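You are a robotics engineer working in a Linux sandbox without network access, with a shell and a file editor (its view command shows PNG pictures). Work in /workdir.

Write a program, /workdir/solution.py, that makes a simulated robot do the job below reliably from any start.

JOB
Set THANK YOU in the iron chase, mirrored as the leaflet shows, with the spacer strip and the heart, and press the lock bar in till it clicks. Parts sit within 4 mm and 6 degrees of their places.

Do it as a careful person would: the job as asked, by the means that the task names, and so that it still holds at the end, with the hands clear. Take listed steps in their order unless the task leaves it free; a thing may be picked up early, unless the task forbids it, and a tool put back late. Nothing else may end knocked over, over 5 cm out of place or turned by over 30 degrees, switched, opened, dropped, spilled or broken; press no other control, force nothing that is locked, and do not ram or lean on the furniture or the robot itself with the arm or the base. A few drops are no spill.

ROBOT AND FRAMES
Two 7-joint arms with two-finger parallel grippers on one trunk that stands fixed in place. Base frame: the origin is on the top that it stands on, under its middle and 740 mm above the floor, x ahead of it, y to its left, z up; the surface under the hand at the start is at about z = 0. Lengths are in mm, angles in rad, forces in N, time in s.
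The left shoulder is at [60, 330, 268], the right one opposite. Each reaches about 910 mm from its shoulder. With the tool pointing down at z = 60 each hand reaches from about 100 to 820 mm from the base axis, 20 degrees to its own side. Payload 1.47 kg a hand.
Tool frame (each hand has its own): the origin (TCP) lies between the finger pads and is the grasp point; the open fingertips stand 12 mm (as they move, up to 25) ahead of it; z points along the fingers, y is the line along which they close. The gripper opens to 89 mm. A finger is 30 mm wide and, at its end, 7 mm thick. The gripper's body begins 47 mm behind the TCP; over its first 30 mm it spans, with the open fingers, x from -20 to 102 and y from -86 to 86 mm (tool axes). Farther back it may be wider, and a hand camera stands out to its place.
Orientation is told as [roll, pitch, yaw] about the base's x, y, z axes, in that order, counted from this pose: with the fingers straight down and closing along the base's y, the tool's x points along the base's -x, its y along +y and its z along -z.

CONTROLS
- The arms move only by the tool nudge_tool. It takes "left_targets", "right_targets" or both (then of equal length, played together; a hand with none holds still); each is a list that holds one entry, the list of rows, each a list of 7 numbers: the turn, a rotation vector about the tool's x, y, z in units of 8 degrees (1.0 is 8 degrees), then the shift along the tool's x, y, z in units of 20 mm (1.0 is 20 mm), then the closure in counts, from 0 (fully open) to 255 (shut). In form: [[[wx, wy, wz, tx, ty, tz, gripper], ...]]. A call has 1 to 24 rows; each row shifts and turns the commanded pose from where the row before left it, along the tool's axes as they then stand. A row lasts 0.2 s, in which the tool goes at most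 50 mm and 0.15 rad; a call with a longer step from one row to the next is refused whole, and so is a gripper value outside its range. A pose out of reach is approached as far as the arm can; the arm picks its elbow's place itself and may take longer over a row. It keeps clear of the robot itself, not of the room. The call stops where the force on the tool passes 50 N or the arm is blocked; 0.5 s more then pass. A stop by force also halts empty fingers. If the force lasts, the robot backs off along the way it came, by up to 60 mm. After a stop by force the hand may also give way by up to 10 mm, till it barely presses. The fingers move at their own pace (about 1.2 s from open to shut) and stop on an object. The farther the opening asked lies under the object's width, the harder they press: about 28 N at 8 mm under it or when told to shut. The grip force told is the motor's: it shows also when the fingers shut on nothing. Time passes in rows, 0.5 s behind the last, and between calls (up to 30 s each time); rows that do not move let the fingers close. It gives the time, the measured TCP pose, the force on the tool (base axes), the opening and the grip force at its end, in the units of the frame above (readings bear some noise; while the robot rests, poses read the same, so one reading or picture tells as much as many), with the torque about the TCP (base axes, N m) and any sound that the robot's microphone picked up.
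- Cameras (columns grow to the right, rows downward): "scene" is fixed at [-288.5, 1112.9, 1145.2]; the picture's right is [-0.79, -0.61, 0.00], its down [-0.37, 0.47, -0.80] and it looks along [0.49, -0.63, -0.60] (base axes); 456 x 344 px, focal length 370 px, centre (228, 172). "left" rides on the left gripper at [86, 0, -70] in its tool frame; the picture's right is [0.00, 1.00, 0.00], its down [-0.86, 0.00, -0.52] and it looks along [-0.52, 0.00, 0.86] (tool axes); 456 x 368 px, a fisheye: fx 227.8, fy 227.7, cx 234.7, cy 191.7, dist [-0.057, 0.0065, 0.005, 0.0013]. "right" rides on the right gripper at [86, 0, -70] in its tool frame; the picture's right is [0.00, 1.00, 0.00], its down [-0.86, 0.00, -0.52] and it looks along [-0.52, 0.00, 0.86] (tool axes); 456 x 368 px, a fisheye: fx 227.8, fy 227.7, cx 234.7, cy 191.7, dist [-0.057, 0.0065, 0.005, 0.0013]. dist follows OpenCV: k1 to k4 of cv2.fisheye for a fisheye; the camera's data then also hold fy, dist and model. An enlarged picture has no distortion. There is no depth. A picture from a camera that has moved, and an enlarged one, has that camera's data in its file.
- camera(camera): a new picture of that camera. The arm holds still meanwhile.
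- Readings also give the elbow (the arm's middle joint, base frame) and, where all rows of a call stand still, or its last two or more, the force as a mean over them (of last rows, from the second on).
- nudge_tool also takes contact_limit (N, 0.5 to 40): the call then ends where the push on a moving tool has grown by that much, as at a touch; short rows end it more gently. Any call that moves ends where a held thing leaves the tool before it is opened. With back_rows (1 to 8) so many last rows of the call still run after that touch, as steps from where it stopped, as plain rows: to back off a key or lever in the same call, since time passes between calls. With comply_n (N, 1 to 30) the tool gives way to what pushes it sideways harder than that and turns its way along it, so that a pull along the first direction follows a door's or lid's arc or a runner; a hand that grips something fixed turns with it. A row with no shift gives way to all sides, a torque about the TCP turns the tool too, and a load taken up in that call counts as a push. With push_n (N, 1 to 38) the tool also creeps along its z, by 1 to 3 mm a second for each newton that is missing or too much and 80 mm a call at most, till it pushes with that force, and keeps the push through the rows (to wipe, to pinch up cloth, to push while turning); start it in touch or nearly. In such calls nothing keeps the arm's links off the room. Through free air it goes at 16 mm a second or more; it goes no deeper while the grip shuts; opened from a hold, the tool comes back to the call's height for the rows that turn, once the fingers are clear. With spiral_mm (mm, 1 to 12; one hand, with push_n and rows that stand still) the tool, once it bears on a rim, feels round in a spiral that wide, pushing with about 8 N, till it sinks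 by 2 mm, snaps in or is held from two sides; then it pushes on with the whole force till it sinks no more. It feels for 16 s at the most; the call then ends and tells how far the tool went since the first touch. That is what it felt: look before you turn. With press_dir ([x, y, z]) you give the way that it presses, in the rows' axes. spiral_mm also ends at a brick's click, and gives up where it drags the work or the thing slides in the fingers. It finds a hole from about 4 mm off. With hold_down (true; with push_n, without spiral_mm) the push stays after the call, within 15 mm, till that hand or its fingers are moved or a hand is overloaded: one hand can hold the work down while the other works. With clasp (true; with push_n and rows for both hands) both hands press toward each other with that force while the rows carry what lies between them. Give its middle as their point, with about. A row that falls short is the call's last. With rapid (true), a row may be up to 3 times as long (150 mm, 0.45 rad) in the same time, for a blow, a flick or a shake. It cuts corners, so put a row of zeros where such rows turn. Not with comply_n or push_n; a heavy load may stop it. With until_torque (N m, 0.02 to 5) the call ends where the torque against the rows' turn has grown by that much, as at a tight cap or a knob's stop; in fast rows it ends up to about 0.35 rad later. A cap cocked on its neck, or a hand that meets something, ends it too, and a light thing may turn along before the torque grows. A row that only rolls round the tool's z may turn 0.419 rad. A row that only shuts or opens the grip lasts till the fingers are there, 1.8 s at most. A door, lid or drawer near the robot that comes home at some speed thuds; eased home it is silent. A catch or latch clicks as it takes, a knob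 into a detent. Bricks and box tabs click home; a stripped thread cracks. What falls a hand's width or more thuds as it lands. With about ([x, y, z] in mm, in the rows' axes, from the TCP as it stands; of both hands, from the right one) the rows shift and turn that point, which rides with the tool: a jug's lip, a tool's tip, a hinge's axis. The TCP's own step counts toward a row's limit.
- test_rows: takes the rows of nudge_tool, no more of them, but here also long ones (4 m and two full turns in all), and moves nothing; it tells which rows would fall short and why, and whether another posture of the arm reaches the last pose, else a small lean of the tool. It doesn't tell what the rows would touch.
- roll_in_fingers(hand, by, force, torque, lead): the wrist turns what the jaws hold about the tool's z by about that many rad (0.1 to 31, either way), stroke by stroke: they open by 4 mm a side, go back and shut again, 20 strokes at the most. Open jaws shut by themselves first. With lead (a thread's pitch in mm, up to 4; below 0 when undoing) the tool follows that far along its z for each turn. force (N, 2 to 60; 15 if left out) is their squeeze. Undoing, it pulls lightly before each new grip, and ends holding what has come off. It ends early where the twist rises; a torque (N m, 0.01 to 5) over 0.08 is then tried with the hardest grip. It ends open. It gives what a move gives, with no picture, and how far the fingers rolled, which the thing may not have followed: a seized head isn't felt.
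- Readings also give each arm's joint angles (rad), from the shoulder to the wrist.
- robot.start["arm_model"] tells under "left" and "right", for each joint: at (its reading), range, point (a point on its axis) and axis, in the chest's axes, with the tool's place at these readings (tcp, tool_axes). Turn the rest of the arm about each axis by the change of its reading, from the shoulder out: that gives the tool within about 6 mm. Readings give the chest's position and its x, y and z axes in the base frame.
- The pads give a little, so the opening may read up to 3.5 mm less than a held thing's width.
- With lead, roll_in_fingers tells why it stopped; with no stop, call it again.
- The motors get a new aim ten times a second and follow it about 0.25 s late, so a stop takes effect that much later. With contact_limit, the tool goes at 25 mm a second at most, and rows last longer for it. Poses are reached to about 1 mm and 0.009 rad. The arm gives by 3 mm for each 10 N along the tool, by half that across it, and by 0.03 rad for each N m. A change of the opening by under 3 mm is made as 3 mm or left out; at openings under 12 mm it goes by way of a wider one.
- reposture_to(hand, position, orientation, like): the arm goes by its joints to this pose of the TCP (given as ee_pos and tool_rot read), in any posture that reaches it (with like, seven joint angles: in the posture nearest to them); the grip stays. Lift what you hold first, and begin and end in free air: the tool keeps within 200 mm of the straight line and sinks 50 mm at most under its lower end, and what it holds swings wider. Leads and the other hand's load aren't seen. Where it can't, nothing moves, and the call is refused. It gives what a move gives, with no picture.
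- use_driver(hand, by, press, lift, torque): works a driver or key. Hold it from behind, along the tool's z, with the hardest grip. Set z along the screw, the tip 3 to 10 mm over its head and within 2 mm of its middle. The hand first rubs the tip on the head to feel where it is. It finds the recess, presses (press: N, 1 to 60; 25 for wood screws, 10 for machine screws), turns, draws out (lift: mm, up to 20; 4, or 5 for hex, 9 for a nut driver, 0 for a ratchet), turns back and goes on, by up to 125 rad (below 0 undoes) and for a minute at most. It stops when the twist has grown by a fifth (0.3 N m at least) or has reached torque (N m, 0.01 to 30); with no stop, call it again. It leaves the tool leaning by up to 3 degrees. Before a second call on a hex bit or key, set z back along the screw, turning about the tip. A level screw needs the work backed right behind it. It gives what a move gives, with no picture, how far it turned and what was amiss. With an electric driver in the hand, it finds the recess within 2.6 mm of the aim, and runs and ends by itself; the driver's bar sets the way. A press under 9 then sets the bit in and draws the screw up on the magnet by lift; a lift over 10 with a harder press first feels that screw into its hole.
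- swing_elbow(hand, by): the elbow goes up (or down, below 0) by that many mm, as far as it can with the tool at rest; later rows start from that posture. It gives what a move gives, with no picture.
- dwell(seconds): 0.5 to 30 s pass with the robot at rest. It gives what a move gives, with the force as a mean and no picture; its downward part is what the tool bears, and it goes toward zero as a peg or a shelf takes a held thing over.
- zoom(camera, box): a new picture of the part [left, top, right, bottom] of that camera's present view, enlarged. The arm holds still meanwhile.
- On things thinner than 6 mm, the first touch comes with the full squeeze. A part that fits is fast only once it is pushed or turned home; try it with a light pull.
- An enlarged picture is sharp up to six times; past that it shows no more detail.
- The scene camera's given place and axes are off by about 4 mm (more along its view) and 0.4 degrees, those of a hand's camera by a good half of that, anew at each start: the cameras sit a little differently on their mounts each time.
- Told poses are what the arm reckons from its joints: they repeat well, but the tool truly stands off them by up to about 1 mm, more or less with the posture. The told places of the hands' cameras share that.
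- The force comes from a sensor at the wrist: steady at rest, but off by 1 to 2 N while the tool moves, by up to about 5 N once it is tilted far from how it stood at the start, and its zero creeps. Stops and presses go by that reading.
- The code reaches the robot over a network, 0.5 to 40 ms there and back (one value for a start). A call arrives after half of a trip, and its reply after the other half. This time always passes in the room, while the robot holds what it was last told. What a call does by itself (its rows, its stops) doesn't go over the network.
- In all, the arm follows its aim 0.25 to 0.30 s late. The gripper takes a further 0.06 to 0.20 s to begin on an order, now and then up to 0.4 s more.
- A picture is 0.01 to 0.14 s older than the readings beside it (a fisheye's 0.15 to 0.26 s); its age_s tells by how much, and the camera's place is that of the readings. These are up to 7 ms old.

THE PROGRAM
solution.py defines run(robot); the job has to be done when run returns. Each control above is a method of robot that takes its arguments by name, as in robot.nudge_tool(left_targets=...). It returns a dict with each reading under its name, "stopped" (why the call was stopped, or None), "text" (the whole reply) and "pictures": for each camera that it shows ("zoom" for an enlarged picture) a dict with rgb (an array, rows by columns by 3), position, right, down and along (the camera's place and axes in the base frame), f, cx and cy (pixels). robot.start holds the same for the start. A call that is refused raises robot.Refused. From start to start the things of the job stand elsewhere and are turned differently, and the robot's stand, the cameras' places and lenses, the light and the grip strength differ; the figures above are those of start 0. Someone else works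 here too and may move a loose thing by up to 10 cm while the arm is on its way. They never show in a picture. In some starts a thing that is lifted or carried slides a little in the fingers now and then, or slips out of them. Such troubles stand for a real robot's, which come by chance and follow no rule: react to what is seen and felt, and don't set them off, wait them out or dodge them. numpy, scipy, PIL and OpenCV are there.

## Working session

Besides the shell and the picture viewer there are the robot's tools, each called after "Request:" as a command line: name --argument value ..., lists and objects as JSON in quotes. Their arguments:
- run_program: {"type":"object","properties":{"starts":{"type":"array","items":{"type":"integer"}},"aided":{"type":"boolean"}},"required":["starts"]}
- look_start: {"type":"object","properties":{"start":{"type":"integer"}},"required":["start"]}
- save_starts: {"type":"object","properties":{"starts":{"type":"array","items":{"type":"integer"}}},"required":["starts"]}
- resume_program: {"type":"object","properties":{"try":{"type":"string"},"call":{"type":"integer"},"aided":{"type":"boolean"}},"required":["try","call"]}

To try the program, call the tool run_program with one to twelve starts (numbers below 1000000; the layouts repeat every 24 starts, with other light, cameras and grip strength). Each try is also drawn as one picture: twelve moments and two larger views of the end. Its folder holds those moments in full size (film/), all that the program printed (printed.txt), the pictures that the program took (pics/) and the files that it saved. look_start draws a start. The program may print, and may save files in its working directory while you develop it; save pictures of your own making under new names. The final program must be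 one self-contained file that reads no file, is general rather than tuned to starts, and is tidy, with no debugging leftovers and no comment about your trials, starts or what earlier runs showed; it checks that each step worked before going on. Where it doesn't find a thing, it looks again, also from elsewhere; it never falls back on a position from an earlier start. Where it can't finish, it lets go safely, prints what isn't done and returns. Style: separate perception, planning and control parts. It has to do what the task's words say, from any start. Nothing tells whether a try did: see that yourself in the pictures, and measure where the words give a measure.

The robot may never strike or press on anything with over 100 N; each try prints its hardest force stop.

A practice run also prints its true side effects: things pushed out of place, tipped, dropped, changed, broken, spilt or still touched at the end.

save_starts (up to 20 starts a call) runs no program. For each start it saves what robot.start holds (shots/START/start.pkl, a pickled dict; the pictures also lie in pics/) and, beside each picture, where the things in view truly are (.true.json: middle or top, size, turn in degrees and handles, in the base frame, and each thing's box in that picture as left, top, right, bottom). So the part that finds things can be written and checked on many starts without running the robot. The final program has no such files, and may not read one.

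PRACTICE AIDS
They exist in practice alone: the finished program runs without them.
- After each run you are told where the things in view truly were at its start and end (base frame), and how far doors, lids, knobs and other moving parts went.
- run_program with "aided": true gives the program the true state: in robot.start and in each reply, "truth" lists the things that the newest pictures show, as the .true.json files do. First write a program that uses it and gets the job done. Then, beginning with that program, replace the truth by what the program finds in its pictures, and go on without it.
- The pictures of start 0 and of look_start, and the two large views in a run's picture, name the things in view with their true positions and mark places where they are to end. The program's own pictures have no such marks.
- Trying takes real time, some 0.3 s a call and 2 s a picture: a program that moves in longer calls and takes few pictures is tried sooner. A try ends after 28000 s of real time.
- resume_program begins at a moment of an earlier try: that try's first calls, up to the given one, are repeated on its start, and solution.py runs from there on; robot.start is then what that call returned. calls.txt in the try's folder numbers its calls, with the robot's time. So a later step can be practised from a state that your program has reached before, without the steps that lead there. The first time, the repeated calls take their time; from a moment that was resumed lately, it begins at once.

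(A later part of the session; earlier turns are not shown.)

```bash
cd /workdir; cat src/f_job.py
```

```text
# =============================================================================
# The job
# =============================================================================

class Job:
    def __init__(self, robot):
        self.hands = {side: Hand(robot, side) for side in ("left", "right")}
        self.cameras = {side: Camera(robot, hand) for side, hand in self.hands.items()}
        self.world = World([hand.arm.base for hand in self.hands.values()])
        self.planner = Planner(self.world, [arm for hand in self.hands.values()
                                            for arm in hand.arms.values()])
        self.active = self.hands["left"]
        self.locked = False

    # ------------------------------------------------------------- getting about

    def other(self, hand):
        return self.hands["right" if hand.side == "left" else "left"]

    def check_load(self, hand):
        """Notes where a part fell, if it has left the fingers."""
        if hand.part and not hand.holds():
            shape, frame = hand.part, hand.part_pose()
            hand.part = hand.grasp = None
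            self.world.lose(shape, frame[:3, 3])
            raise Trouble(f"the {shape.name} slipped out")

    def way(self, hand, before, stops, boxes, carried):
        """A route to the first stop that the arm can take after the poses `before`, and from
        which it can go on to the other stops."""
        for route in self.planner.routes(hand.arm, [hand.aim, *before][-1], hand.joints[6],
                                         stops[0], boxes, carried):
            if hand.can_follow(before, route, stops[1:]):
                return route
        self.planner.failures[hand.arm].append(stops[-1])
        raise Trouble("the arm does not get there")

    def travel(self, hand, *stops):
        """Brings the tool to the first of the stops."""
        arrived = hand.follow(self.way(hand, [], stops, hand.boxes(), hand.part))
        self.check_load(hand)
        if not arrived:
            self.planner.failures[hand.arm].append(stops[-1])
            raise Trouble("the arm was held up")

    def go_aside(self, hand, radius, height):
        """Swings the hand out to its own side, if it can without spinning the tool."""
        yaw = tool_yaw(hand.aim) - hand.arm.polar(hand.aim[:3, 3])[1]
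        for rise, spin in product((0, 40), (0, 1.5, -1.5, np.pi)):
            with suppress(Trouble):
                if rise and not spin:
                    hand.shift(rise * Z + 40 * X)
                return self.travel(hand, hand.arm.aside(radius, height, yaw + spin))
        raise Trouble("the arm does not get out of the way")

    def change_tuck(self, hand, tuck):
        if hand.arm.tuck != tuck:
            self.go_aside(hand, 300, 180)
            if not all(map(hand.reposture, hand.arms[tuck].turnover(hand.joints))):
                raise Trouble("the wrist does not turn over")

    def park(self, hand):
        self.change_tuck(hand, 0)
        if distance(hand.pose, hand.arm.aside(480, 340, 0))[0] > 30:
            self.go_aside(hand, 480, 340)

    def use(self, arm):
        """Makes room for the arm and turns its wrist as needed; gives its hand."""
        self.active = self.hands[arm.side]
        self.park(self.other(self.active))
        self.change_tuck(self.active, arm.tuck)
        return self.active

    def go_to_look(self, target, eyes):
        """Brings a camera to one of the eyes; gives that camera, or None."""
        for arm, tool in self.planner.viewpoints(target, eyes, self.active.arm)[:10]:
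            with suppress(Trouble):
                self.use(arm).set_opening(FULLY_OPEN)
                self.travel(self.active, tool)
                return self.cameras[arm.side]

    # ------------------------------------------------------------- finding things

    def sightings(self, camera, top, thorough):
        world = self.world
        top = top.without(world.leaflet_boxes())
        return camera.find_parts(top, world.robot_boxes(top.eye), world.supports, thorough)

    def survey(self, thorough):
        """Looks the whole table over from above, each hand on its own side."""
        world, tops, sightings = self.world, [], []
        for side, span in product(self.hands, (165, 495)):
            y = np.sign(self.hands[side].arm.base[1]) * span
            with suppress(Trouble):
                hand, camera = self.use(self.hands[side].arms[0]), self.cameras[side]
                hand.set_opening(FULLY_OPEN)
                self.travel(hand, tool_pose((400, y, 470), np.pi, 0.12) @ pose(-CAMERA_IN_TOOL[:3, 3]))
                camera.calibrate()
                tops.append(camera.top_view((10, y - 270), (620, y + 270)))
                if not world.seated:
                    world.mat = find_mat(tops) or world.mat
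                    world.leaflet = world.mat and find_leaflet(tops, world.mat) or world.leaflet
                if world.mat:
                    sightings += self.sightings(camera, tops[-1], thorough)
        world.take_in(sightings)

    def look_around(self, point, wanted):
        """Looks at the table around a point; a wanted block may also lie toppled there."""
        world = self.world
        camera = self.go_to_look(point * (1, 1, 0), [
            (point[0] + dx, point[1] + dy, 310)
            for dx, dy in ((0, 0), (70, 0), (140, 0), (-70, 0), (70, 90), (70, -90))])
        if camera:
            top = camera.top_view(point[:2] - 170, point[:2] + 170)
            world.take_in(self.sightings(camera, top, True))
            if wanted.relief and not world.knows(wanted):
                known = world.loose_boxes() + world.leaflet_boxes() + world.robot_boxes(top.eye)
                if world.knows(CHASE):
                    known += placed(world.chase, chase_boxes()[1:] + world.contents())
                world.take_in(find_toppled(top, wanted, top.behind(grown(known, 2)), world.supports))

    def search(self, shape):
        """Looks for a part where it was lost, then over the whole table, then bit by bit."""
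        world = self.world
        if shape in world.lost:
            self.look_around(world.lost[shape], shape)
        if not world.knows(shape):
            self.survey(thorough=True)
        points = np.array(list(product((220.0, 450.0), range(-560, 561, 280), [0])))
        order = np.argsort(np.linalg.norm(points - world.lost.get(shape, MEETING), axis=1))
        for point in points[order] if world.mat else []:
            if not world.knows(shape):
                self.look_around(point, shape)
        if not world.knows(shape):
            raise DeadEnd(f"the {shape.name} is nowhere to be seen")

    def find(self, shape):
        """Makes sure that the world has a pose for the part that is good enough to plan with."""
        world = self.world
        if not world.knows(shape):
            self.search(shape)
        if shape in world.glimpsed:
            world.glimpsed.remove(shape)
            if shape is CHASE:
                self.look_at_chase()
            elif world.misfit(shape) < 2:
                self.check_seats([shape])
            elif shape.face and upper_axis(world.loose[shape])[2] == 0:
                self.find_face(shape)

    def inspect(self, camera, shape, guess):
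        """Measures a loose part from where the hand stands."""
        frame = camera.measure(shape, guess, self.world.supports, self.world.things(shape))
        if frame is None:
            self.world.refute(shape, guess[:3, 3])
            raise Trouble(f"the {shape.name} is not where it was")
        self.world.loose[shape] = frame

    def look_from(self, target, offsets):
        """Brings a camera to one of the offsets from the target; gives that camera."""
        camera = self.go_to_look(target, [target + offset for offset in offsets])
        if camera is None:
            raise Trouble("no camera gets near enough")
        return camera

    def find_face(self, shape):
        """Looks at one of the two sides that may be the face of a part that lies on a side."""
        frame = self.world.loose[shape]
        face = frame[:3, 2]
        camera = self.look_from(frame[:3, 3], [175 * Z + 125 * sign * face + shift * np.cross(face, Z)
                                               for sign in (1, -1) for shift in (0, 50, -50)])
        self.inspect(camera, shape, frame)

    def locate_chase(self, hand, from_above=False):
        """Measures the chase from where the hand stands."""
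        world = self.world
        boxes = grown(placed(hand.pose, hand.load_boxes()) + world.loose_boxes(), 1.5)
        frame = self.cameras[hand.side].measure_chase(world.chase, world.contents(), boxes, from_above)
        if frame is None:
            world.glimpsed.add(CHASE)
            if from_above:
                world.refute(CHASE, world.chase[:3, 3])
            raise Trouble("the chase is not where it was")
        world.chase = frame

    def look_at_chase(self):
        camera = self.look_from(self.world.chase[:3, 3], [(dx, dy, 200) for dx, dy in (
            (0, 0), (50, 0), (-50, 0), (0, 50), (0, -50), (100, 0))])
        self.locate_chase(camera.hand, from_above=True)
        return camera

    def check_grasp(self, hand):
        """Measures how the part sits in the fingers."""
        self.check_load(hand)
        grasp = self.cameras[hand.side].measure_held(hand.part, hand.grasp)
        if grasp is None:
            raise Trouble(f"the {hand.part.name} does not sit in the fingers as it should")
        hand.grasp = grasp

    # ------------------------------------------------------------- handling parts

    def approach(self, shape):
        """Brings a hand over the part and measures it from there; gives the transfer to make."""
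        world = self.world
        for _ in range(4):
            options = self.planner.transfers(shape)
            if not options:
                world.lose(shape, world.loose[shape][:3, 3])
                raise Trouble(f"no way to take the {shape.name}")
            plan = options[0]
            hand, tool = self.use(plan.arm), plan.frame @ plan.grasp
            hand.set_opening(max(plan.opening, 50))
            self.travel(hand, standoff(plan.frame, plan.grasp), tool)
            self.planner.failures[plan.arm].append(tool)
            self.inspect(self.cameras[hand.side], shape, plan.frame)
            self.planner.failures[plan.arm].pop()
            frame = world.loose[shape]
            shift, angle = distance(frame, plan.frame)
            still = self.planner.pickups(plan.arm, shape, frame, [(plan.grasp, 0.0)])
            if still and shift < 12 and angle < 0.2:
                plan, tool = replace(still[0], goal=plan.goal), frame @ plan.grasp
                self.way(hand, [tool, pose(45 * Z) @ tool], self.planner.stops(shape, plan),
                         hand.boxes() + placed(inverse(plan.grasp), shape.boxes), shape)
                return plan
        raise Trouble(f"the {shape.name} does not stay in place")

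    def pick(self, hand, shape, plan):
        tool, up = plan.frame @ plan.grasp, plan.frame[:3, :3] @ upper_axis(plan.frame)
        hand.set_opening(plan.opening)
        if not (hand.follow([pose(40 * up) @ tool, pose(24 * up) @ tool], 15)
                and hand.feel([tool], 5.0, 4.0) and hand.grip(shape, plan.grasp)):
            hand.part = hand.grasp = None
            hand.set_opening(plan.opening)
            hand.shift(STANDOFF * up)
            self.world.refute(shape, plan.frame[:3, 3])
            self.planner.failures[plan.arm].append(tool)
            raise Trouble(f"the fingers missed the {shape.name}")
        del self.world.loose[shape]
        hand.follow([pose(10 * up) @ hand.aim, pose(10 * up + 35 * Z) @ hand.aim], 12)
        self.check_load(hand)

    def put_down(self, hand, goal):
        """Sets the held part down on the mat, by feel."""
        shape = hand.part
        self.travel(hand, pose(45 * Z) @ goal @ hand.grasp, goal @ hand.grasp)
        with suppress(Trouble):
            self.check_grasp(hand)
        self.check_load(hand)
        free = hand.feel([pose(8 * Z) @ goal @ hand.grasp], 5.0, 5.0)
        self.check_load(hand)
        if not free and hand.part_pose()[2, 3] > goal[2, 3] + 11:
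            hand.shift(35 * Z)
            self.world.blocked.append(goal)
            raise Trouble(f"something lies where the {shape.name} was to go")
        hand.feel([pose(-1.5 * Z) @ goal @ hand.grasp], 4.0, 1.5)
        self.check_load(hand)
        self.world.loose[shape] = hand.release(14)
        hand.shift(STANDOFF * Z)

    def stage(self, hand):
        """Sets the held part down where it can be taken up again."""
        goal = self.planner.resting_place(hand.arm, hand.part, hand.grasp)
        if goal is None:
            raise Trouble(f"no place for the {hand.part.name}")
        self.put_down(hand, goal)

    def pass_over(self, giver):
        """The other hand takes the strip by the side that is to be up, and sets it down."""
        shape, taker = giver.part, self.other(giver)
        offer, grasp = self.planner.meeting(shape, giver.side, giver.grasp)
        self.travel(giver, offer)
        self.check_grasp(giver)
        frame = giver.part_pose()
        taker.set_opening(grip_width(shape, grasp) + 30)
        self.travel(taker, frame @ grasp @ pose(-150 * Z), frame @ grasp)
        taker.follow([frame @ grasp @ pose(-STANDOFF * Z)], 25)
        frame = self.cameras[taker.side].measure_offered(
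            shape, frame, placed(giver.pose, grown(finger_boxes(giver.opening), 4.0)))
        taken = (frame is not None and taker.follow([frame @ grasp @ pose(-30 * Z)], 15)
                 and taker.feel([frame @ grasp], 5.0, 4.0) and taker.grip(shape, grasp))
        leaver = giver if taken else taker
        leaver.part = leaver.grasp = None
        leaver.set_opening(55)
        leaver.follow([leaver.aim @ pose(-150 * Z)], 25)
        self.use(self.other(leaver).arm)
        if not taken:
            raise Trouble(f"the other hand missed the {shape.name}")
        self.stage(taker)

    def over_slot(self, hand, offset, dip=0.0):
        """The tool's pose with its part at an offset from the slot, the right end lower by `dip`."""
        return self.world.chase @ pose(offset) @ slot_of(hand.part) @ turn(dip * Y) @ hand.grasp

    def offset(self, hand):
        """Where the held part is, counted from its slot."""
        return (inverse(self.world.chase @ slot_of(hand.part)) @ hand.part_pose())[:3, 3]

    def sink(self, hand, spot, height, dip=0.0):
        """Lowers the held part by feel; tells whether it got about as far down as asked."""
        if not hand.feel([self.over_slot(hand, (*spot[:2], height), dip)], 4.0, 2.0):
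            self.check_load(hand)
            if self.offset(hand)[2] > height + 3:
                return False
            hand.shift(1.0 * Z)
        return True

    def slide(self, hand, axis, back):
        """Slides the held part along an axis of the chase till it touches, and then a little back."""
        direction = self.world.chase[:3, axis]
        hand.feel([pose((4.5 - self.offset(hand)[axis]) * direction) @ hand.aim], 4.0, 0.7)
        self.check_load(hand)
        hand.shift(-back * direction)

    def lower(self, hand, height):
        """Brings the held part down beside its neighbours, and up to them.

        A part with little room first rides just over the rim till it touches the far side of
        its gap; the spacer, which has rim at both ends, dips its right end for that.
        """
        shape, spot = hand.part, self.planner.entry(hand.part)
        dip = 0.07 * (shape is SPACER)
        hand.follow([self.over_slot(hand, spot + 29 * Z, dip)], 10)
        if any(shape is line[-1] for line in LINES):
            axis = int(shape is LOCK_BAR)
            if not self.sink(hand, spot, RIM_HEIGHT + (0 if dip else 2), dip):
                return False
            self.slide(hand, axis, PLAY[axis] / 2)
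            spot = self.offset(hand)
        if not self.sink(hand, spot, height):
            return False
        if shape.relief:
            self.slide(hand, 1, 0.5)
            self.slide(hand, 0, 0.3)
        return True

    def seat(self, hand):
        """Puts the held part in its slot, measuring both from just above it."""
        shape, entry = hand.part, self.planner.entry(hand.part)
        self.travel(hand, self.over_slot(hand, entry + HOVER * Z), self.over_slot(hand, entry + 8 * Z))
        for _ in range(3):
            self.check_grasp(hand)
            self.locate_chase(hand)
            height, = self.planner.release_heights(shape, [hand.grasp])
            if height == np.inf:
                raise Trouble(f"the {shape.name} has slid too far in the fingers")
            if np.linalg.norm(self.offset(hand) - entry - HOVER * Z) < 8:
                if self.lower(hand, height + 0.3):
                    self.world.loose[shape] = pose(-height * Z) @ hand.release(4.5)
                    self.world.glimpsed.add(shape)
                    hand.shift(35 * self.world.chase[:3, 2], 10)
                    return
                hand.shift((HOVER - self.offset(hand)[2]) * self.world.chase[:3, 2], 10)
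            hand.follow([self.over_slot(hand, entry + HOVER * Z)], 15)
        self.world.glimpsed.add(CHASE)
        raise Trouble(f"the {shape.name} does not go in")

    def touch_down(self, y, height, yaws):
        """Sets shut fingertips on what lies at about that height on the bed's middle line."""
        world = self.world
        for arm, tool in self.planner.pokes(y, height, yaws, self.active.arm)[:10]:
            with suppress(Trouble):
                hand = self.use(arm)
                hand.set_opening(0)
                self.travel(hand, pose(45 * Z) @ tool, tool)
                break
        else:
            raise Trouble("the fingertips do not reach into the chase")
        tool = inverse(world.chase) @ tool
        self.locate_chase(hand)
        hand.feel([world.chase @ pose(14 * Z) @ tool], 4.0, 5.0)
        hand.feel([world.chase @ pose(-6 * Z) @ tool], 3.0, 1.5)
        return hand

    def push_spacer(self):
        """Pushes the spacer, and with it the first line, up to the head.

        The fingers' flat narrow sides do it just over the floor, where they cannot tip it.
        """
        way = 6 - self.planner.entry(SPACER)[1]
        y = slot_of(SPACER)[1, 3] - SPACER.half[1] - FINGER_HALF_WIDTH - way
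        hand = self.touch_down(y, 0.0, (np.pi / 2, -np.pi / 2))
        _, ahead, up = self.world.chase[:3, :3].T
        hand.shift(1.5 * up)
        if hand.feel([pose((way - 4) * ahead) @ hand.aim], 4.0, 2.0):
            hand.feel([pose(9 * ahead) @ hand.aim], 4.0, 0.7)
        hand.shift(-4 * ahead)
        hand.shift(STANDOFF * up, 12)
        self.world.loose[SPACER] = self.world.chase @ slot_of(SPACER)

    def press_bar(self):
        """Presses the lock bar down, and notes if it clicks."""
        world = self.world
        clicks = sum(hand.clicks for hand in self.hands.values())
        y = slot_of(LOCK_BAR)[1, 3] + world.seated[LOCK_BAR][1]
        hand = self.touch_down(y, LOCK_BAR.size[2], (0, np.pi))
        up = world.chase[:3, 2]
        self.locked = (sum(hand.clicks for hand in self.hands.values()) > clicks
                       or hand.press(-up, PRESS_LIMIT))
        hand.shift(STANDOFF * up, 10)
        if not self.locked:
            self.check_seats([LOCK_BAR])
            raise Trouble("the lock bar does not click")

    def check_seats(self, shapes):
        """Looks from above where parts have come to lie; each counts as set if that is its slot."""
        world, camera = self.world, self.look_at_chase()
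        for shape in shapes:
            world.seated.pop(shape, None)
            self.inspect(camera, shape, world.chase @ slot_of(shape))
            if world.misfit(shape) > 1:
                world.glimpsed.discard(shape)
                raise Trouble(f"the {shape.name} does not lie flat in its slot")
            world.count_as_set(shape)

    # ------------------------------------------------------------- the whole

    def advance(self, shape):
        """Makes one transfer of the part toward its slot."""
        self.find(shape)
        if shape in self.world.seated:
            return
        if self.locked:
            raise DeadEnd(f"the {shape.name} is out of place in the locked chase")
        plan = self.approach(shape)
        hand = self.active
        self.pick(hand, shape, plan)
        if plan.goal is not None:
            self.put_down(hand, plan.goal)
        elif shape in STRIPS and upper_axis(plan.frame)[2] < 1:
            self.pass_over(hand)
        else:
            self.seat(hand)
            if shape is SPACER:
                self.push_spacer()
            self.check_seats(STEPS[-2::-1] if shape is STEPS[-2] else [shape])

    def empty_hands(self):
        """Sets down whatever the hands hold: at a good place, or else where they are."""
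        for hand in self.hands.values():
            for _ in range(8):
                with suppress(Trouble):
                    if hand.part:
                        self.stage(hand)
            if hand.part:
                hand.feel([pose(-hand.pose[2, 3] * Z) @ hand.aim], 4.0, 4.0)
                if hand.part.corners(hand.part_pose())[:, 2].min() > 40:
                    raise DeadEnd(f"there is no safe place to let go of the {hand.part.name}")
                self.world.lose(hand.part, hand.release(14)[:3, 3])
                hand.shift(STANDOFF * Z)

    def to_do(self):
        return [shape for shape in STEPS if shape not in self.world.seated]

    def run(self):
        self.survey(thorough=False)
        if not all(map(self.world.knows, (*BLOCKS.values(), *STRIPS, CHASE))):
            self.survey(thorough=True)
        tries = Counter()
        while self.to_do() or not self.locked:
            shape = (self.to_do() or STEPS[-1:])[0]
            tries[shape] += 1
            if tries[shape] > 24:
                raise DeadEnd(f"the {shape.name} does not come to its place")
            try:
                self.find(CHASE)
                if self.to_do():
                    self.advance(shape)
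                else:
                    self.press_bar()
                    self.check_seats(STEPS)
            except Trouble as trouble:
                print(f"Again: {trouble}.")
                self.empty_hands()


def run(robot):
    job = Job(robot)
    try:
        job.run()
        print("THANK YOU is set and locked.")
    except (DeadEnd, robot.Refused) as reason:
        left = [shape.name for shape in job.to_do()] + ["the click"] * (not job.locked)
        print(f"Not done: {', '.join(left)}; {reason}.")
    with suppress(DeadEnd):
        job.empty_hands()
        for hand in job.hands.values():
            with suppress(Trouble):
                job.park(hand)
```

```bash
cd /workdir; cat src/d_planning.py
```

```text
def gaps(frames, boxes, obstacles):
    """For each frame, how far the boxes that ride on it stay from the obstacles, at least."""
    moving = np.array(frames)[:, None] @ np.array([middle for middle, _ in boxes])
    fixed = np.array([middle for middle, _ in obstacles])
    a, b = (np.array([half for _, half in group]) for group in (boxes, obstacles))
    offset = fixed[:, :3, 3] - moving[:, :, None, :3, 3]
    result = np.linalg.norm(offset, axis=3) - np.linalg.norm(a, axis=1)[:, None]
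    result -= np.linalg.norm(b, axis=1)
    i, j, k = np.nonzero(result < 30)
    first, second = moving[i, j, :3, :3].transpose(0, 2, 1), fixed[k, :3, :3].transpose(0, 2, 1)
    axes = unit(np.concatenate([first, second, np.cross(
        first[:, :, None], second[:, None]).reshape(-1, 9, 3) + 1e-6], 1)).transpose(0, 2, 1)
    result[i, j, k] = (abs(offset[i, j, k, None] @ axes) - a[j, None] @ abs(first @ axes)
                       - b[k, None] @ abs(second @ axes)).max((1, 2), initial=-np.inf)
    return result.min((1, 2))


class World:
    """Where things were seen last."""

    def __init__(self, columns):
        self.columns = columns      # where the arms stand
        self.mat = None
        self.leaflet = None
        self.chase = None
        self.loose = {}             # poses in the base frame
        self.seated = {}            # how far each sticks out of its slot, to the left and the foot
        self.lost = {}              # near which point to look for a thing
        self.glimpsed = set()       # what has not been seen from close by yet
        self.blocked = []           # places on the mat at which something unseen was felt
        self.refuted = []           # (part, point) where a closer look or the fingers found nothing

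    def knows(self, shape):
        if shape is CHASE:
            return self.chase is not None and CHASE not in self.lost
        return shape in self.loose or shape in self.seated

    def lose(self, shape, point):
        self.loose.pop(shape, None)
        self.lost[shape] = point

    def refute(self, shape, point):
        self.lose(shape, point)
        self.refuted.append((shape, point))

    def from_slot(self, shape):
        """A loose part's pose, counted from its slot."""
        slot = self.chase @ slot_of(shape)
        return inverse(slot) @ nearest_twin(shape, self.loose[shape], slot)

    def misfit(self, shape):
        """How far a loose part is from lying flat in its slot; up to 1 it counts as set."""
        frame = self.from_slot(shape)
        shift, angle = distance(frame, np.eye(4))
        return max(shift / 10, abs(frame[2, 3]) / 3.5, angle / 0.2,
                   np.linalg.norm(frame[2, :2]) / 0.1)

    def count_as_set(self, shape):
        low = shape.corners(self.from_slot(shape)).min(0)
        self.seated[shape] = np.minimum(low + shape.half, 0)[:2]
        del self.loose[shape]
        self.glimpsed.discard(shape)

    def contents(self):
        return [part for shape in self.seated for part in placed(slot_of(shape), shape.boxes)]

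    def loose_boxes(self, without=None):
        return [part for shape, frame in self.loose.items() if shape is not without
                for part in placed(frame, shape.boxes)]

    def things(self, without=None):
        if self.chase is None:
            return self.loose_boxes(without)
        return self.loose_boxes(without) + placed(self.chase, chase_boxes() + self.contents())

    def supports(self, shape, frame):
        """The planes on which a part with about this middle and heading may rest."""
        if self.chase is not None and all(abs(inverse(self.chase) @ frame)[:2, 3] < BED):
            return [self.chase @ pose(BED_Z * Z)]
        level = pose(frame[:3, 3] * (1, 1, 0), rotation(heading(frame) * Z))
        middle, half = self.mat
        if shape.relief:
            inside = min(half[:2] - abs(inverse(middle) @ level)[:2, 3])
            return [pose(MAT_TOP * Z)] * int(inside > -8) + [level] * int(inside < 8)
        steps = np.arange(-70, 71, 5)
        points = apply(inverse(middle) @ level, np.outer(steps, X))
        on_mat = steps[(abs(points[:, :2]) < half[:2]).all(1)]
        if len(on_mat) < 2:
            return [level]
        slope = MAT_TOP / (70 + abs(on_mat).min())
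        tipped = level @ pose(70 * slope * Z, rotation(-slope * np.sign(on_mat.mean()) * Y))
        return [pose(MAT_TOP * Z)] * int(abs(on_mat).min() < 15) + [tipped] * (len(on_mat) < 18)

    def leaflet_boxes(self):
        """The room behind the leaflet's front, which leans back by about 35 degrees."""
        if not self.leaflet:
            return []
        x, low, high = self.leaflet
        return placed(pose((x - 6, 0, 0), rotation(0.6 * Y)),
                      [box((0, low - 25, -20), (150, high + 25, 340))])

    def robot_boxes(self, point):
        """The robot's mast, and its round columns as they face the point."""
        mast = [box((-110, -46, 0), (46, 46, 105)), box((-150, -18, 0), (18, 18, 600))]
        return mast + [part for at in self.columns for part in placed(
            pose((*at, 0), rotation(np.arctan2(*(point[:2] - at)[::-1]) * Z)),
            [box((-64, -45, 0), (64, 45, 14)), box((-50, -42, 0), (50, 42, 330))])]

    def obstacles(self, near, without=None):
        return ([TABLE] + ([self.mat] if self.mat else [])
                + self.leaflet_boxes() + self.robot_boxes(near) + self.things(without))

    def merit(self, shape, fit):
        return fit.score - 0.15 * sum(np.linalg.norm(point - fit.frame[:3, 3]) < 15
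                                      for other, point in self.refuted if other is shape)

    def take_in(self, sightings):
        """Keeps the best sighting of each part that lies where a part can lie."""
        def overlap(shape, frame, boxes):
            return bool(boxes) and gaps([frame], shape.boxes, boxes)[0] < -7

        done, taken = set(self.seated), self.leaflet_boxes()
        if self.knows(CHASE):
            done.add(CHASE)
            taken += placed(self.chase, self.contents())
        for shape, fit in sorted(sightings, key=lambda sighting: -self.merit(*sighting)):
            frame, known = fit.frame, self.loose.get(shape)
            if (shape in done or self.merit(shape, fit) < 0.55 or not -12 < frame[2, 3] < 70
                    or (shape is not CHASE and overlap(shape, frame, taken))):
                continue
            done.add(shape)
            self.lost.pop(shape, None)
            if shape is CHASE:
                self.chase = frame
                self.glimpsed.add(shape)
                continue
            if known is not None:
                shift, angle = distance(known, nearest_twin(shape, frame, known))
                if shift < 12 and (angle < 0.2 or shape is LOCK_BAR):
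                    taken += placed(known, shape.boxes)
                    continue
                if fit.score < 0.8:
                    continue
            taken += placed(frame, shape.boxes)
            self.loose = {other: at for other, at in self.loose.items()
                          if not overlap(other, at, placed(frame, shape.boxes))} | {shape: frame}
            self.glimpsed.add(shape)


@dataclass
class Transfer:
    """One hand takes a part and brings it to a goal: a pose on the mat, or None for its slot."""
    arm: Arm
    frame: np.ndarray       # the part's pose
    grasp: np.ndarray       # the tool's pose in the part's frame
    opening: float          # of the fingers on their way down
    cost: float
    goal: np.ndarray = None


STANDOFF = 55.0             # how far over a grasp the hand stands to look
HOVER = 36.0                # how far over its slot a part is held to look
GRIP_DEPTH = {SPACER: 11.0, LOCK_BAR: 7.0}
PAD = np.array([(x, 0, -z) for x in np.arange(-13, 14, 2.0) for z in np.arange(1.5, 26, 2.0)])
MEETING = np.array([370.0, 0.0, 200.0])     # where the hands pass a strip
PASSING_OFFSET = 32.0
PRESS_LIMIT = 45.0          # N


def grip_width(shape, grasp):
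    return 2 * shape.half @ abs(grasp[:3, 1])


def standoff(frame, grasp):
    return frame @ pose(STANDOFF * upper_axis(frame)) @ grasp


def next_up(up):
    """The side that a toppled block is to have on top after a quarter turn."""
    return X if up[2] else Z


def grasps(shape, up, across, depths, leans, offsets):
    """Grasps from the side `up` that close along `across`: a list of (grasp, cost).

    A depth is that of the fingers' lowest corner; an offset runs along the tool's x.
    """
    tip = fingertip(2 * shape.half @ abs(across))
    found = []
    for sign, depth, lean, offset in product((1, -1), depths, leans, offsets):
        upright = np.c_[np.cross(up, sign * across), sign * across, -up]
        axes, slant = upright @ rotation(lean * Y), abs(np.sin(lean))
        end = up * (shape.half @ abs(up) - depth + 6 * slant) + offset * upright[:, 0]
        touching = apply(pose(end, axes), PAD)
        touching = touching[(abs(touching) < shape.half - 0.5).all(1)]
        if len(touching) > 14:
            cost = 25 / len(touching) + 0.05 * abs(touching.mean(0) @ upright[:, 0]) + 3 * slant
            found.append((pose(end - tip * axes[:, 2], axes), cost))
    return found


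class Planner:
    """Chooses hands, grasps, places and ways.  It moves nothing."""

    def __init__(self, world, arms):
        self.world, self.arms = world, arms
        self.failures = {arm: [] for arm in arms}       # tool poses that came to nothing

    def reach_costs(self, arm, *stages):
        """What it costs to take the tool through its poses of the stages, one after the other."""
        costs, last = arm.costs(*stages), np.array(stages[-1])
        for tool in self.failures[arm]:
            costs += 8 * ((np.linalg.norm(last[:, :3, 3] - tool[:3, 3], axis=1) < 25)
                          & (abs(last[:, :3, :3] - tool[:3, :3]).max((1, 2)) < 0.15))
        return costs

    def entry(self, shape):
        """Where a part goes down, counted from its slot, so as to miss its neighbours."""
        before, above = neighbours(shape)
        x, y = {SPACER: (-3.5, -16.0), LOCK_BAR: (0.0, -3.5)}.get(shape, (-4.0, -3.0))
        for other in before[-1:]:
            x += self.world.seated[other][0]
        for line in above[-1:]:
            y += min(self.world.seated[other][1] for other in line)
        return np.array([x, y, 0.0])

    def release_heights(self, shape, tools, reserve=0.0):
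        """How high over its slot a part has to be let go, held so, for the fingers to be clear."""
        obstacles = chase_boxes() + self.world.contents()
        fingers = finger_boxes(shape.size[1] + 3)
        spots = [self.entry(shape)]
        if shape is not SPACER:
            spots += [0 * X, reserve * (X - Y)]
        heights = np.full(len(tools), np.inf)
        for height in np.arange(14.0, -0.1, -0.5):
            room = [gaps(pose(spot + height * Z) @ slot_of(shape) @ np.array(tools), fingers,
                         obstacles) for spot in spots]
            heights[np.min(room, 0) > 0.9] = height
        return heights

    def seating_grasps(self, shape):
        """For each hand, the grasps with which it can put the part in its slot, cheapest first."""
        offsets = (-24, -12, 0, 12, 24) if shape in STRIPS else (-12, -8, -5, -2, 0, 2, 5, 8, 12)
        options = grasps(shape, Z, Y, [GRIP_DEPTH.get(shape, 8.0)], (0, 0.3, -0.3, 0.55, -0.55),
                         offsets)
        tools, costs = np.array([tool for tool, _ in options]), np.array([c for _, c in options])
        heights = self.release_heights(shape, tools, reserve=2.0)
        costs += 0.4 * (heights - heights.min()) if heights.min() < np.inf else np.inf
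        slot = self.world.chase @ pose(self.entry(shape)) @ slot_of(shape)
        low = np.array([slot @ pose(min(h, 14) * Z) @ tool for h, tool in zip(heights, tools)])
        obstacles = self.world.obstacles(slot[:3, 3], shape)
        costs[gaps(low, hand_boxes(shape.size[1] + 3), obstacles) < 0.3] = np.inf
        options = {}
        for arm in self.arms:
            total = costs + self.reach_costs(arm, slot @ pose(HOVER * Z) @ tools, low)
            options[arm] = [(tools[k], total[k]) for k in np.argsort(total) if total[k] < np.inf]
        return options

    def holding_costs(self, arm, shape, frames, tools):
        """What it costs to take (or leave) a part at each pose with each grasp, and how wide the
        fingers may stand there."""
        low = np.array(frames) @ np.array(tools)
        costs = self.reach_costs(arm, [standoff(*pair) for pair in zip(frames, tools)], low)
        openings = np.zeros(len(low))
        obstacles = self.world.obstacles(low[:, :3, 3].mean(0), shape)
        widths = np.round([grip_width(shape, tool) for tool in tools], 1)
        for width, spare in product(set(widths), (14.0, 7.0)):
            rows = np.flatnonzero((widths == width) & (costs < np.inf) & (openings == 0))
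            if len(rows):
                boxes = hand_boxes(width + spare) + finger_boxes(width)
                openings[rows[gaps(low[rows], boxes, obstacles) > 1.2]] = width + spare
        return np.where(openings > 0, costs + (openings < widths + 10), np.inf), openings

    def pickups(self, arm, shape, frame, options):
        """The transfers that begin with one of these grasps, as far as they are possible."""
        if not options:
            return []
        costs, openings = self.holding_costs(arm, shape, [frame] * len(options),
                                             [tool for tool, _ in options])
        return [Transfer(arm, frame, tool, opening, cost + more)
                for (tool, cost), more, opening in zip(options, costs, openings) if more < np.inf]

    def free_places(self, shape, up):
        """Poses on the mat with the side `up` on top, between the arms and away from other things."""
        middle, half = self.world.mat
        spots = np.array(list(product(range(250, 480, 25), range(-300, 301, 25))))
        others = (self.world.things(shape) + self.world.leaflet_boxes()
                  + [(place, shape.half + 20) for place in self.world.blocked])
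        places = []
        for angle in np.arange(8) * np.pi / 4:
            frames = np.array([pose((*spot, MAT_TOP), rotation(angle * Z))
                               for spot in spots]) @ lying(shape, up)
            corners = (inverse(middle) @ frames @ np.c_[CORNERS * shape.half, np.ones(8)].T)[:, :2]
            free = np.flatnonzero((abs(corners).max(2) < half[:2] - 12).all(1)
                                  & (gaps(frames, shape.boxes, others) > 28))
            places += list(frames[list({free[np.hypot(*((spots[free] - near) * (2, 1)).T).argmin()]
                                        for near in ((370, 0), (340, 130), (340, -130)) if len(free)})])
        return places

    def putdowns(self, shape, pickups, goals):
        """Each pickup with each goal (pose, cost) at which that hand can leave the part."""
        transfers = []
        for arm in self.arms:
            pairs = list(product(sorted((one for one in pickups if one.arm is arm),
                                        key=lambda one: one.cost)[:12], goals))
            if pairs:
                costs, _ = self.holding_costs(arm, shape, [goal for _, (goal, _) in pairs],
                                              [one.grasp for one, _ in pairs])
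                transfers += [replace(one, goal=goal, cost=one.cost + cost + more)
                              for (one, (goal, cost)), more in zip(pairs, costs) if more < np.inf]
        return transfers

    def resting_place(self, arm, shape, grasp):
        """Where a hand can best leave the part that it holds, or None."""
        up = upper_axis(turn(np.pi * X) @ inverse(grasp))
        goals = self.staging_goals(shape, up, self.onward_grasps(shape, up))
        goals += [(place, 50.0) for place in self.free_places(shape, up)]
        found = self.putdowns(shape, [Transfer(arm, None, grasp, 0.0, 0.0)], goals)
        return min(found, key=lambda one: one.cost).goal if found else None

    def onward_grasps(self, shape, up):
        """For each hand, the grasps that bring a part on from lying with that side up.

        With its face up it goes to its slot.  Else a strip is taken off its middle, for the other
        hand to take over, and a block by a leaning hand that can tip it upright.
        """
        if up[2] == 1:
            return self.seating_grasps(shape)
        if shape in STRIPS:
            deepest = min(2 * shape.half @ abs(up) - 2.5, 12.0)
            options = grasps(shape, up, np.cross(up, X), [deepest], [0], [PASSING_OFFSET])
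        else:
            options = grasps(shape, up, np.cross(up, next_up(up)), (26.0, 21.0, 16.0, 12.0, 8.0),
                             (0.6, -0.6, 0.97, -0.97), (-8, -4, 0, 4, 8, 14, -14, 20, -20))
            options = [(tool, cost) for tool, cost in sorted(options, key=lambda one: one[1])
                       if tool[:3, 2] @ next_up(up) < 0 and gaps(
                           [lying(shape, side) @ tool for side in (up, next_up(up))],
                           hand_boxes(grip_width(shape, tool) + 7), [TABLE]).min() > 2.5][:12]
        return {arm: [] if arm.tuck and shape in STRIPS else options for arm in self.arms}

    def staging_goals(self, shape, up, onward):
        """Free places from which the part can go on, each with what that will cost."""
        places = self.free_places(shape, up)
        costs = np.full(len(places), np.inf)
        for arm, options in onward.items():
            for tool, cost in options[:6] if places else []:
                costs = np.minimum(costs, cost + self.holding_costs(arm, shape, places,
                                                                    [tool] * len(places))[0])
        return [(place, 4 + cost) for place, cost in zip(places, costs) if cost < np.inf]

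    def transfers(self, shape):
        """The ways to bring a loose part nearer to its slot, the best first."""
        frame = self.world.loose[shape]
        up = upper_axis(frame)
        onward = self.onward_grasps(shape, up)
        twins = [frame] + [frame @ turn(np.pi * Z)] * int(shape.reversible and up[2] == 1)
        found = [one for arm in self.arms for twin in twins
                 for one in self.pickups(arm, shape, twin, onward[arm])]
        if shape.relief and up[2] < 1:
            found = self.putdowns(shape, found,
                                  [(place, -4.0) for place in self.free_places(shape, next_up(up))])
        if min((one.cost for one in found), default=np.inf) > 6:
            offsets = (-55, -40, -20, 0, 20, 40, 55) if shape in STRIPS else (-14, -7, 0, 7, 14)
            options = [option for across in np.eye(3)
                       if across @ up == 0 and 2 * shape.half @ across < 60
                       for option in grasps(shape, up, across, (12.0, 7.0, 4.5),
                                            (0, 0.35, -0.35, 0.7), offsets)]
            pickups = [one for arm in self.arms
                       for one in self.pickups(arm, shape, frame, options)]
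            found += self.putdowns(shape, pickups, self.staging_goals(shape, up, onward))
        return sorted(found, key=lambda one: one.cost)

    def meeting(self, shape, side, grasp):
        """Where a hand offers the strip that it holds, and the other hand's grasp on it.

        The hands lean 45 degrees apart, with their cameras toward opposite ends of the strip.
        """
        face = Z if abs(grasp[2, 1]) > 0.7 else grasp[:3, 1].round()
        taking = min((tool for tool, _ in grasps(shape, face, np.cross(face, X), [12.0], [0],
                                                 [PASSING_OFFSET])),
                     key=lambda tool: tool[:3, 0] @ grasp[:3, 0])
        giver, taker = sorted((arm for arm in self.arms if not arm.tuck),
                              key=lambda arm: arm.side != side)
        sign = np.sign(giver.base[1])
        along, down = sign * np.sign(face @ grasp[:3, 1]) * X, unit(np.array([0, -sign, -1.0]))
        offers = np.array([pose(MEETING, rotation(angle * Z)) @ pose(
            PASSING_OFFSET * along - 8 * down, np.c_[along, np.cross(down, along), down])
            for angle in (0, 0.3, -0.3, 0.6, -0.6)])
        takes = offers @ inverse(grasp) @ taking
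        costs = (self.reach_costs(giver, offers)
                 + self.reach_costs(taker, takes @ pose(-150 * Z), takes))
        return offers[np.argmin(costs)], taking

    def stops(self, shape, plan):
        """The tool's poses at the end of a transfer: where it arrives and where it goes then."""
        if plan.goal is not None:
            return [pose(45 * Z) @ plan.goal @ plan.grasp, plan.goal @ plan.grasp]
        if upper_axis(plan.frame)[2] < 1:
            return [self.meeting(shape, plan.arm.side, plan.grasp)[0]]
        return [self.world.chase @ pose(self.entry(shape) + height * Z) @ slot_of(shape) @ plan.grasp
                for height in (HOVER, 6.0)]

    def pokes(self, y, height, yaws, busy):
        """Tool poses that put the shut fingertips at that height over the middle line of the bed,
        turned by one of the yaws against the chase: a list of (arm, pose), the best first."""
        leans = (0.0, 0.3, -0.3, 0.55, -0.55)
        tools = np.array([self.world.chase @ pose((0, y, BED_Z + height), rotation(lean * Y))
                          @ tool_pose(fingertip(0) * Z, yaw) for yaw in yaws for lean in leans])
        costs = 5 * np.abs(leans * len(yaws))
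        costs[gaps(tools, hand_boxes(0)[6:], self.world.obstacles(tools[0, :3, 3])) < 5] = np.inf
        return self.ranked(busy, costs, tools, pose(STANDOFF * Z) @ tools, tools)

    def ranked(self, busy, costs, tools, *stages):
        """The tool poses as (arm, pose), the cheapest first; the `busy` arm is preferred."""
        found = [(cost + 0.6 * (arm is not busy), arm, tool) for arm in self.arms
                 for cost, tool in zip(costs + self.reach_costs(arm, *stages), tools)]
        return [(arm, tool) for cost, arm, tool in sorted(found, key=lambda one: one[0])
                if cost < np.inf]

    def viewpoints(self, target, eyes, busy):
        """Tool poses that put a camera at one of the eyes with the target in plain sight:
        a list of (arm, pose), the best first."""
        tools = [pose(eye, tool[:3, :3]) @ pose(-CAMERA_IN_TOOL[:3, 3]) for eye in eyes
                 for tool in (tool_pose((0, 0, 0), yaw, pitch) for pitch in (0, 0.25)
                              for yaw in np.arange(8) * np.pi / 4)]
        sight = unit(np.array([apply(inverse(tool), target) for tool in tools])
                     - CAMERA_IN_TOOL[:3, 3])
        costs = 4 * np.linalg.norm(sight - (-0.3, 0, 0.95), axis=1)
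        costs[(costs > 2.4) | (gaps(tools, hand_boxes(FULLY_OPEN),
                                    self.world.obstacles(target)) < 15)] = np.inf
        return self.ranked(busy, costs, tools, tools)

    def routes(self, arm, start, roll, end, boxes, carried):
        """Series of waypoints round the arm's column, as low as is clear for the boxes on the tool.

        The tool may spin either way, as far as the last joint, now at `roll`, allows.
        """
        (r0, a0), (r1, a1) = arm.polar(start[:3, 3]), arm.polar(end[:3, 3])
        tilts = [rotation_vector(rotation(-tool_yaw(frame) * Z) @ frame[:3, :3] @ TOOL_DOWN)
                 for frame in (start, end)]
        obstacles = grown([TABLE], 36) + self.world.leaflet_boxes() + self.world.things(carried)
        farthest = max(start[0, 3], end[0, 3], 380)
        centring = a1 - a0 + arm.sense * roll
        off = wrap(tool_yaw(end) - tool_yaw(start) - centring)
        for spin in centring + np.array([off, off - 2 * np.pi * np.sign(off)][:1 + (abs(off) > 2.3)]):
            count = int(max(np.linalg.norm(end[:3, 3] - start[:3, 3]) / 30, abs(spin) / 0.12)) + 2
            way = []
            for t in np.linspace(0, 1, count):
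                x, y = arm.base + (r0 + t * (r1 - r0)) * rotation((a0 + t * (a1 - a0)) * Z)[:2, 0]
                way.append(pose((min(x, farthest), y, start[2, 3] + t * (end[2, 3] - start[2, 3])),
                                rotation((tool_yaw(start) + t * spin) * Z)
                                @ rotation(tilts[0] + t * (tilts[1] - tilts[0])) @ TOOL_DOWN))
            for height in (0, 80, 95, 110, 130, 160, 200, 260, 330):
                lifted = [raised(frame, height) for frame in way]
                if gaps(lifted, boxes, obstacles).min() > 8:
                    break
            yield lifted + [end]
```

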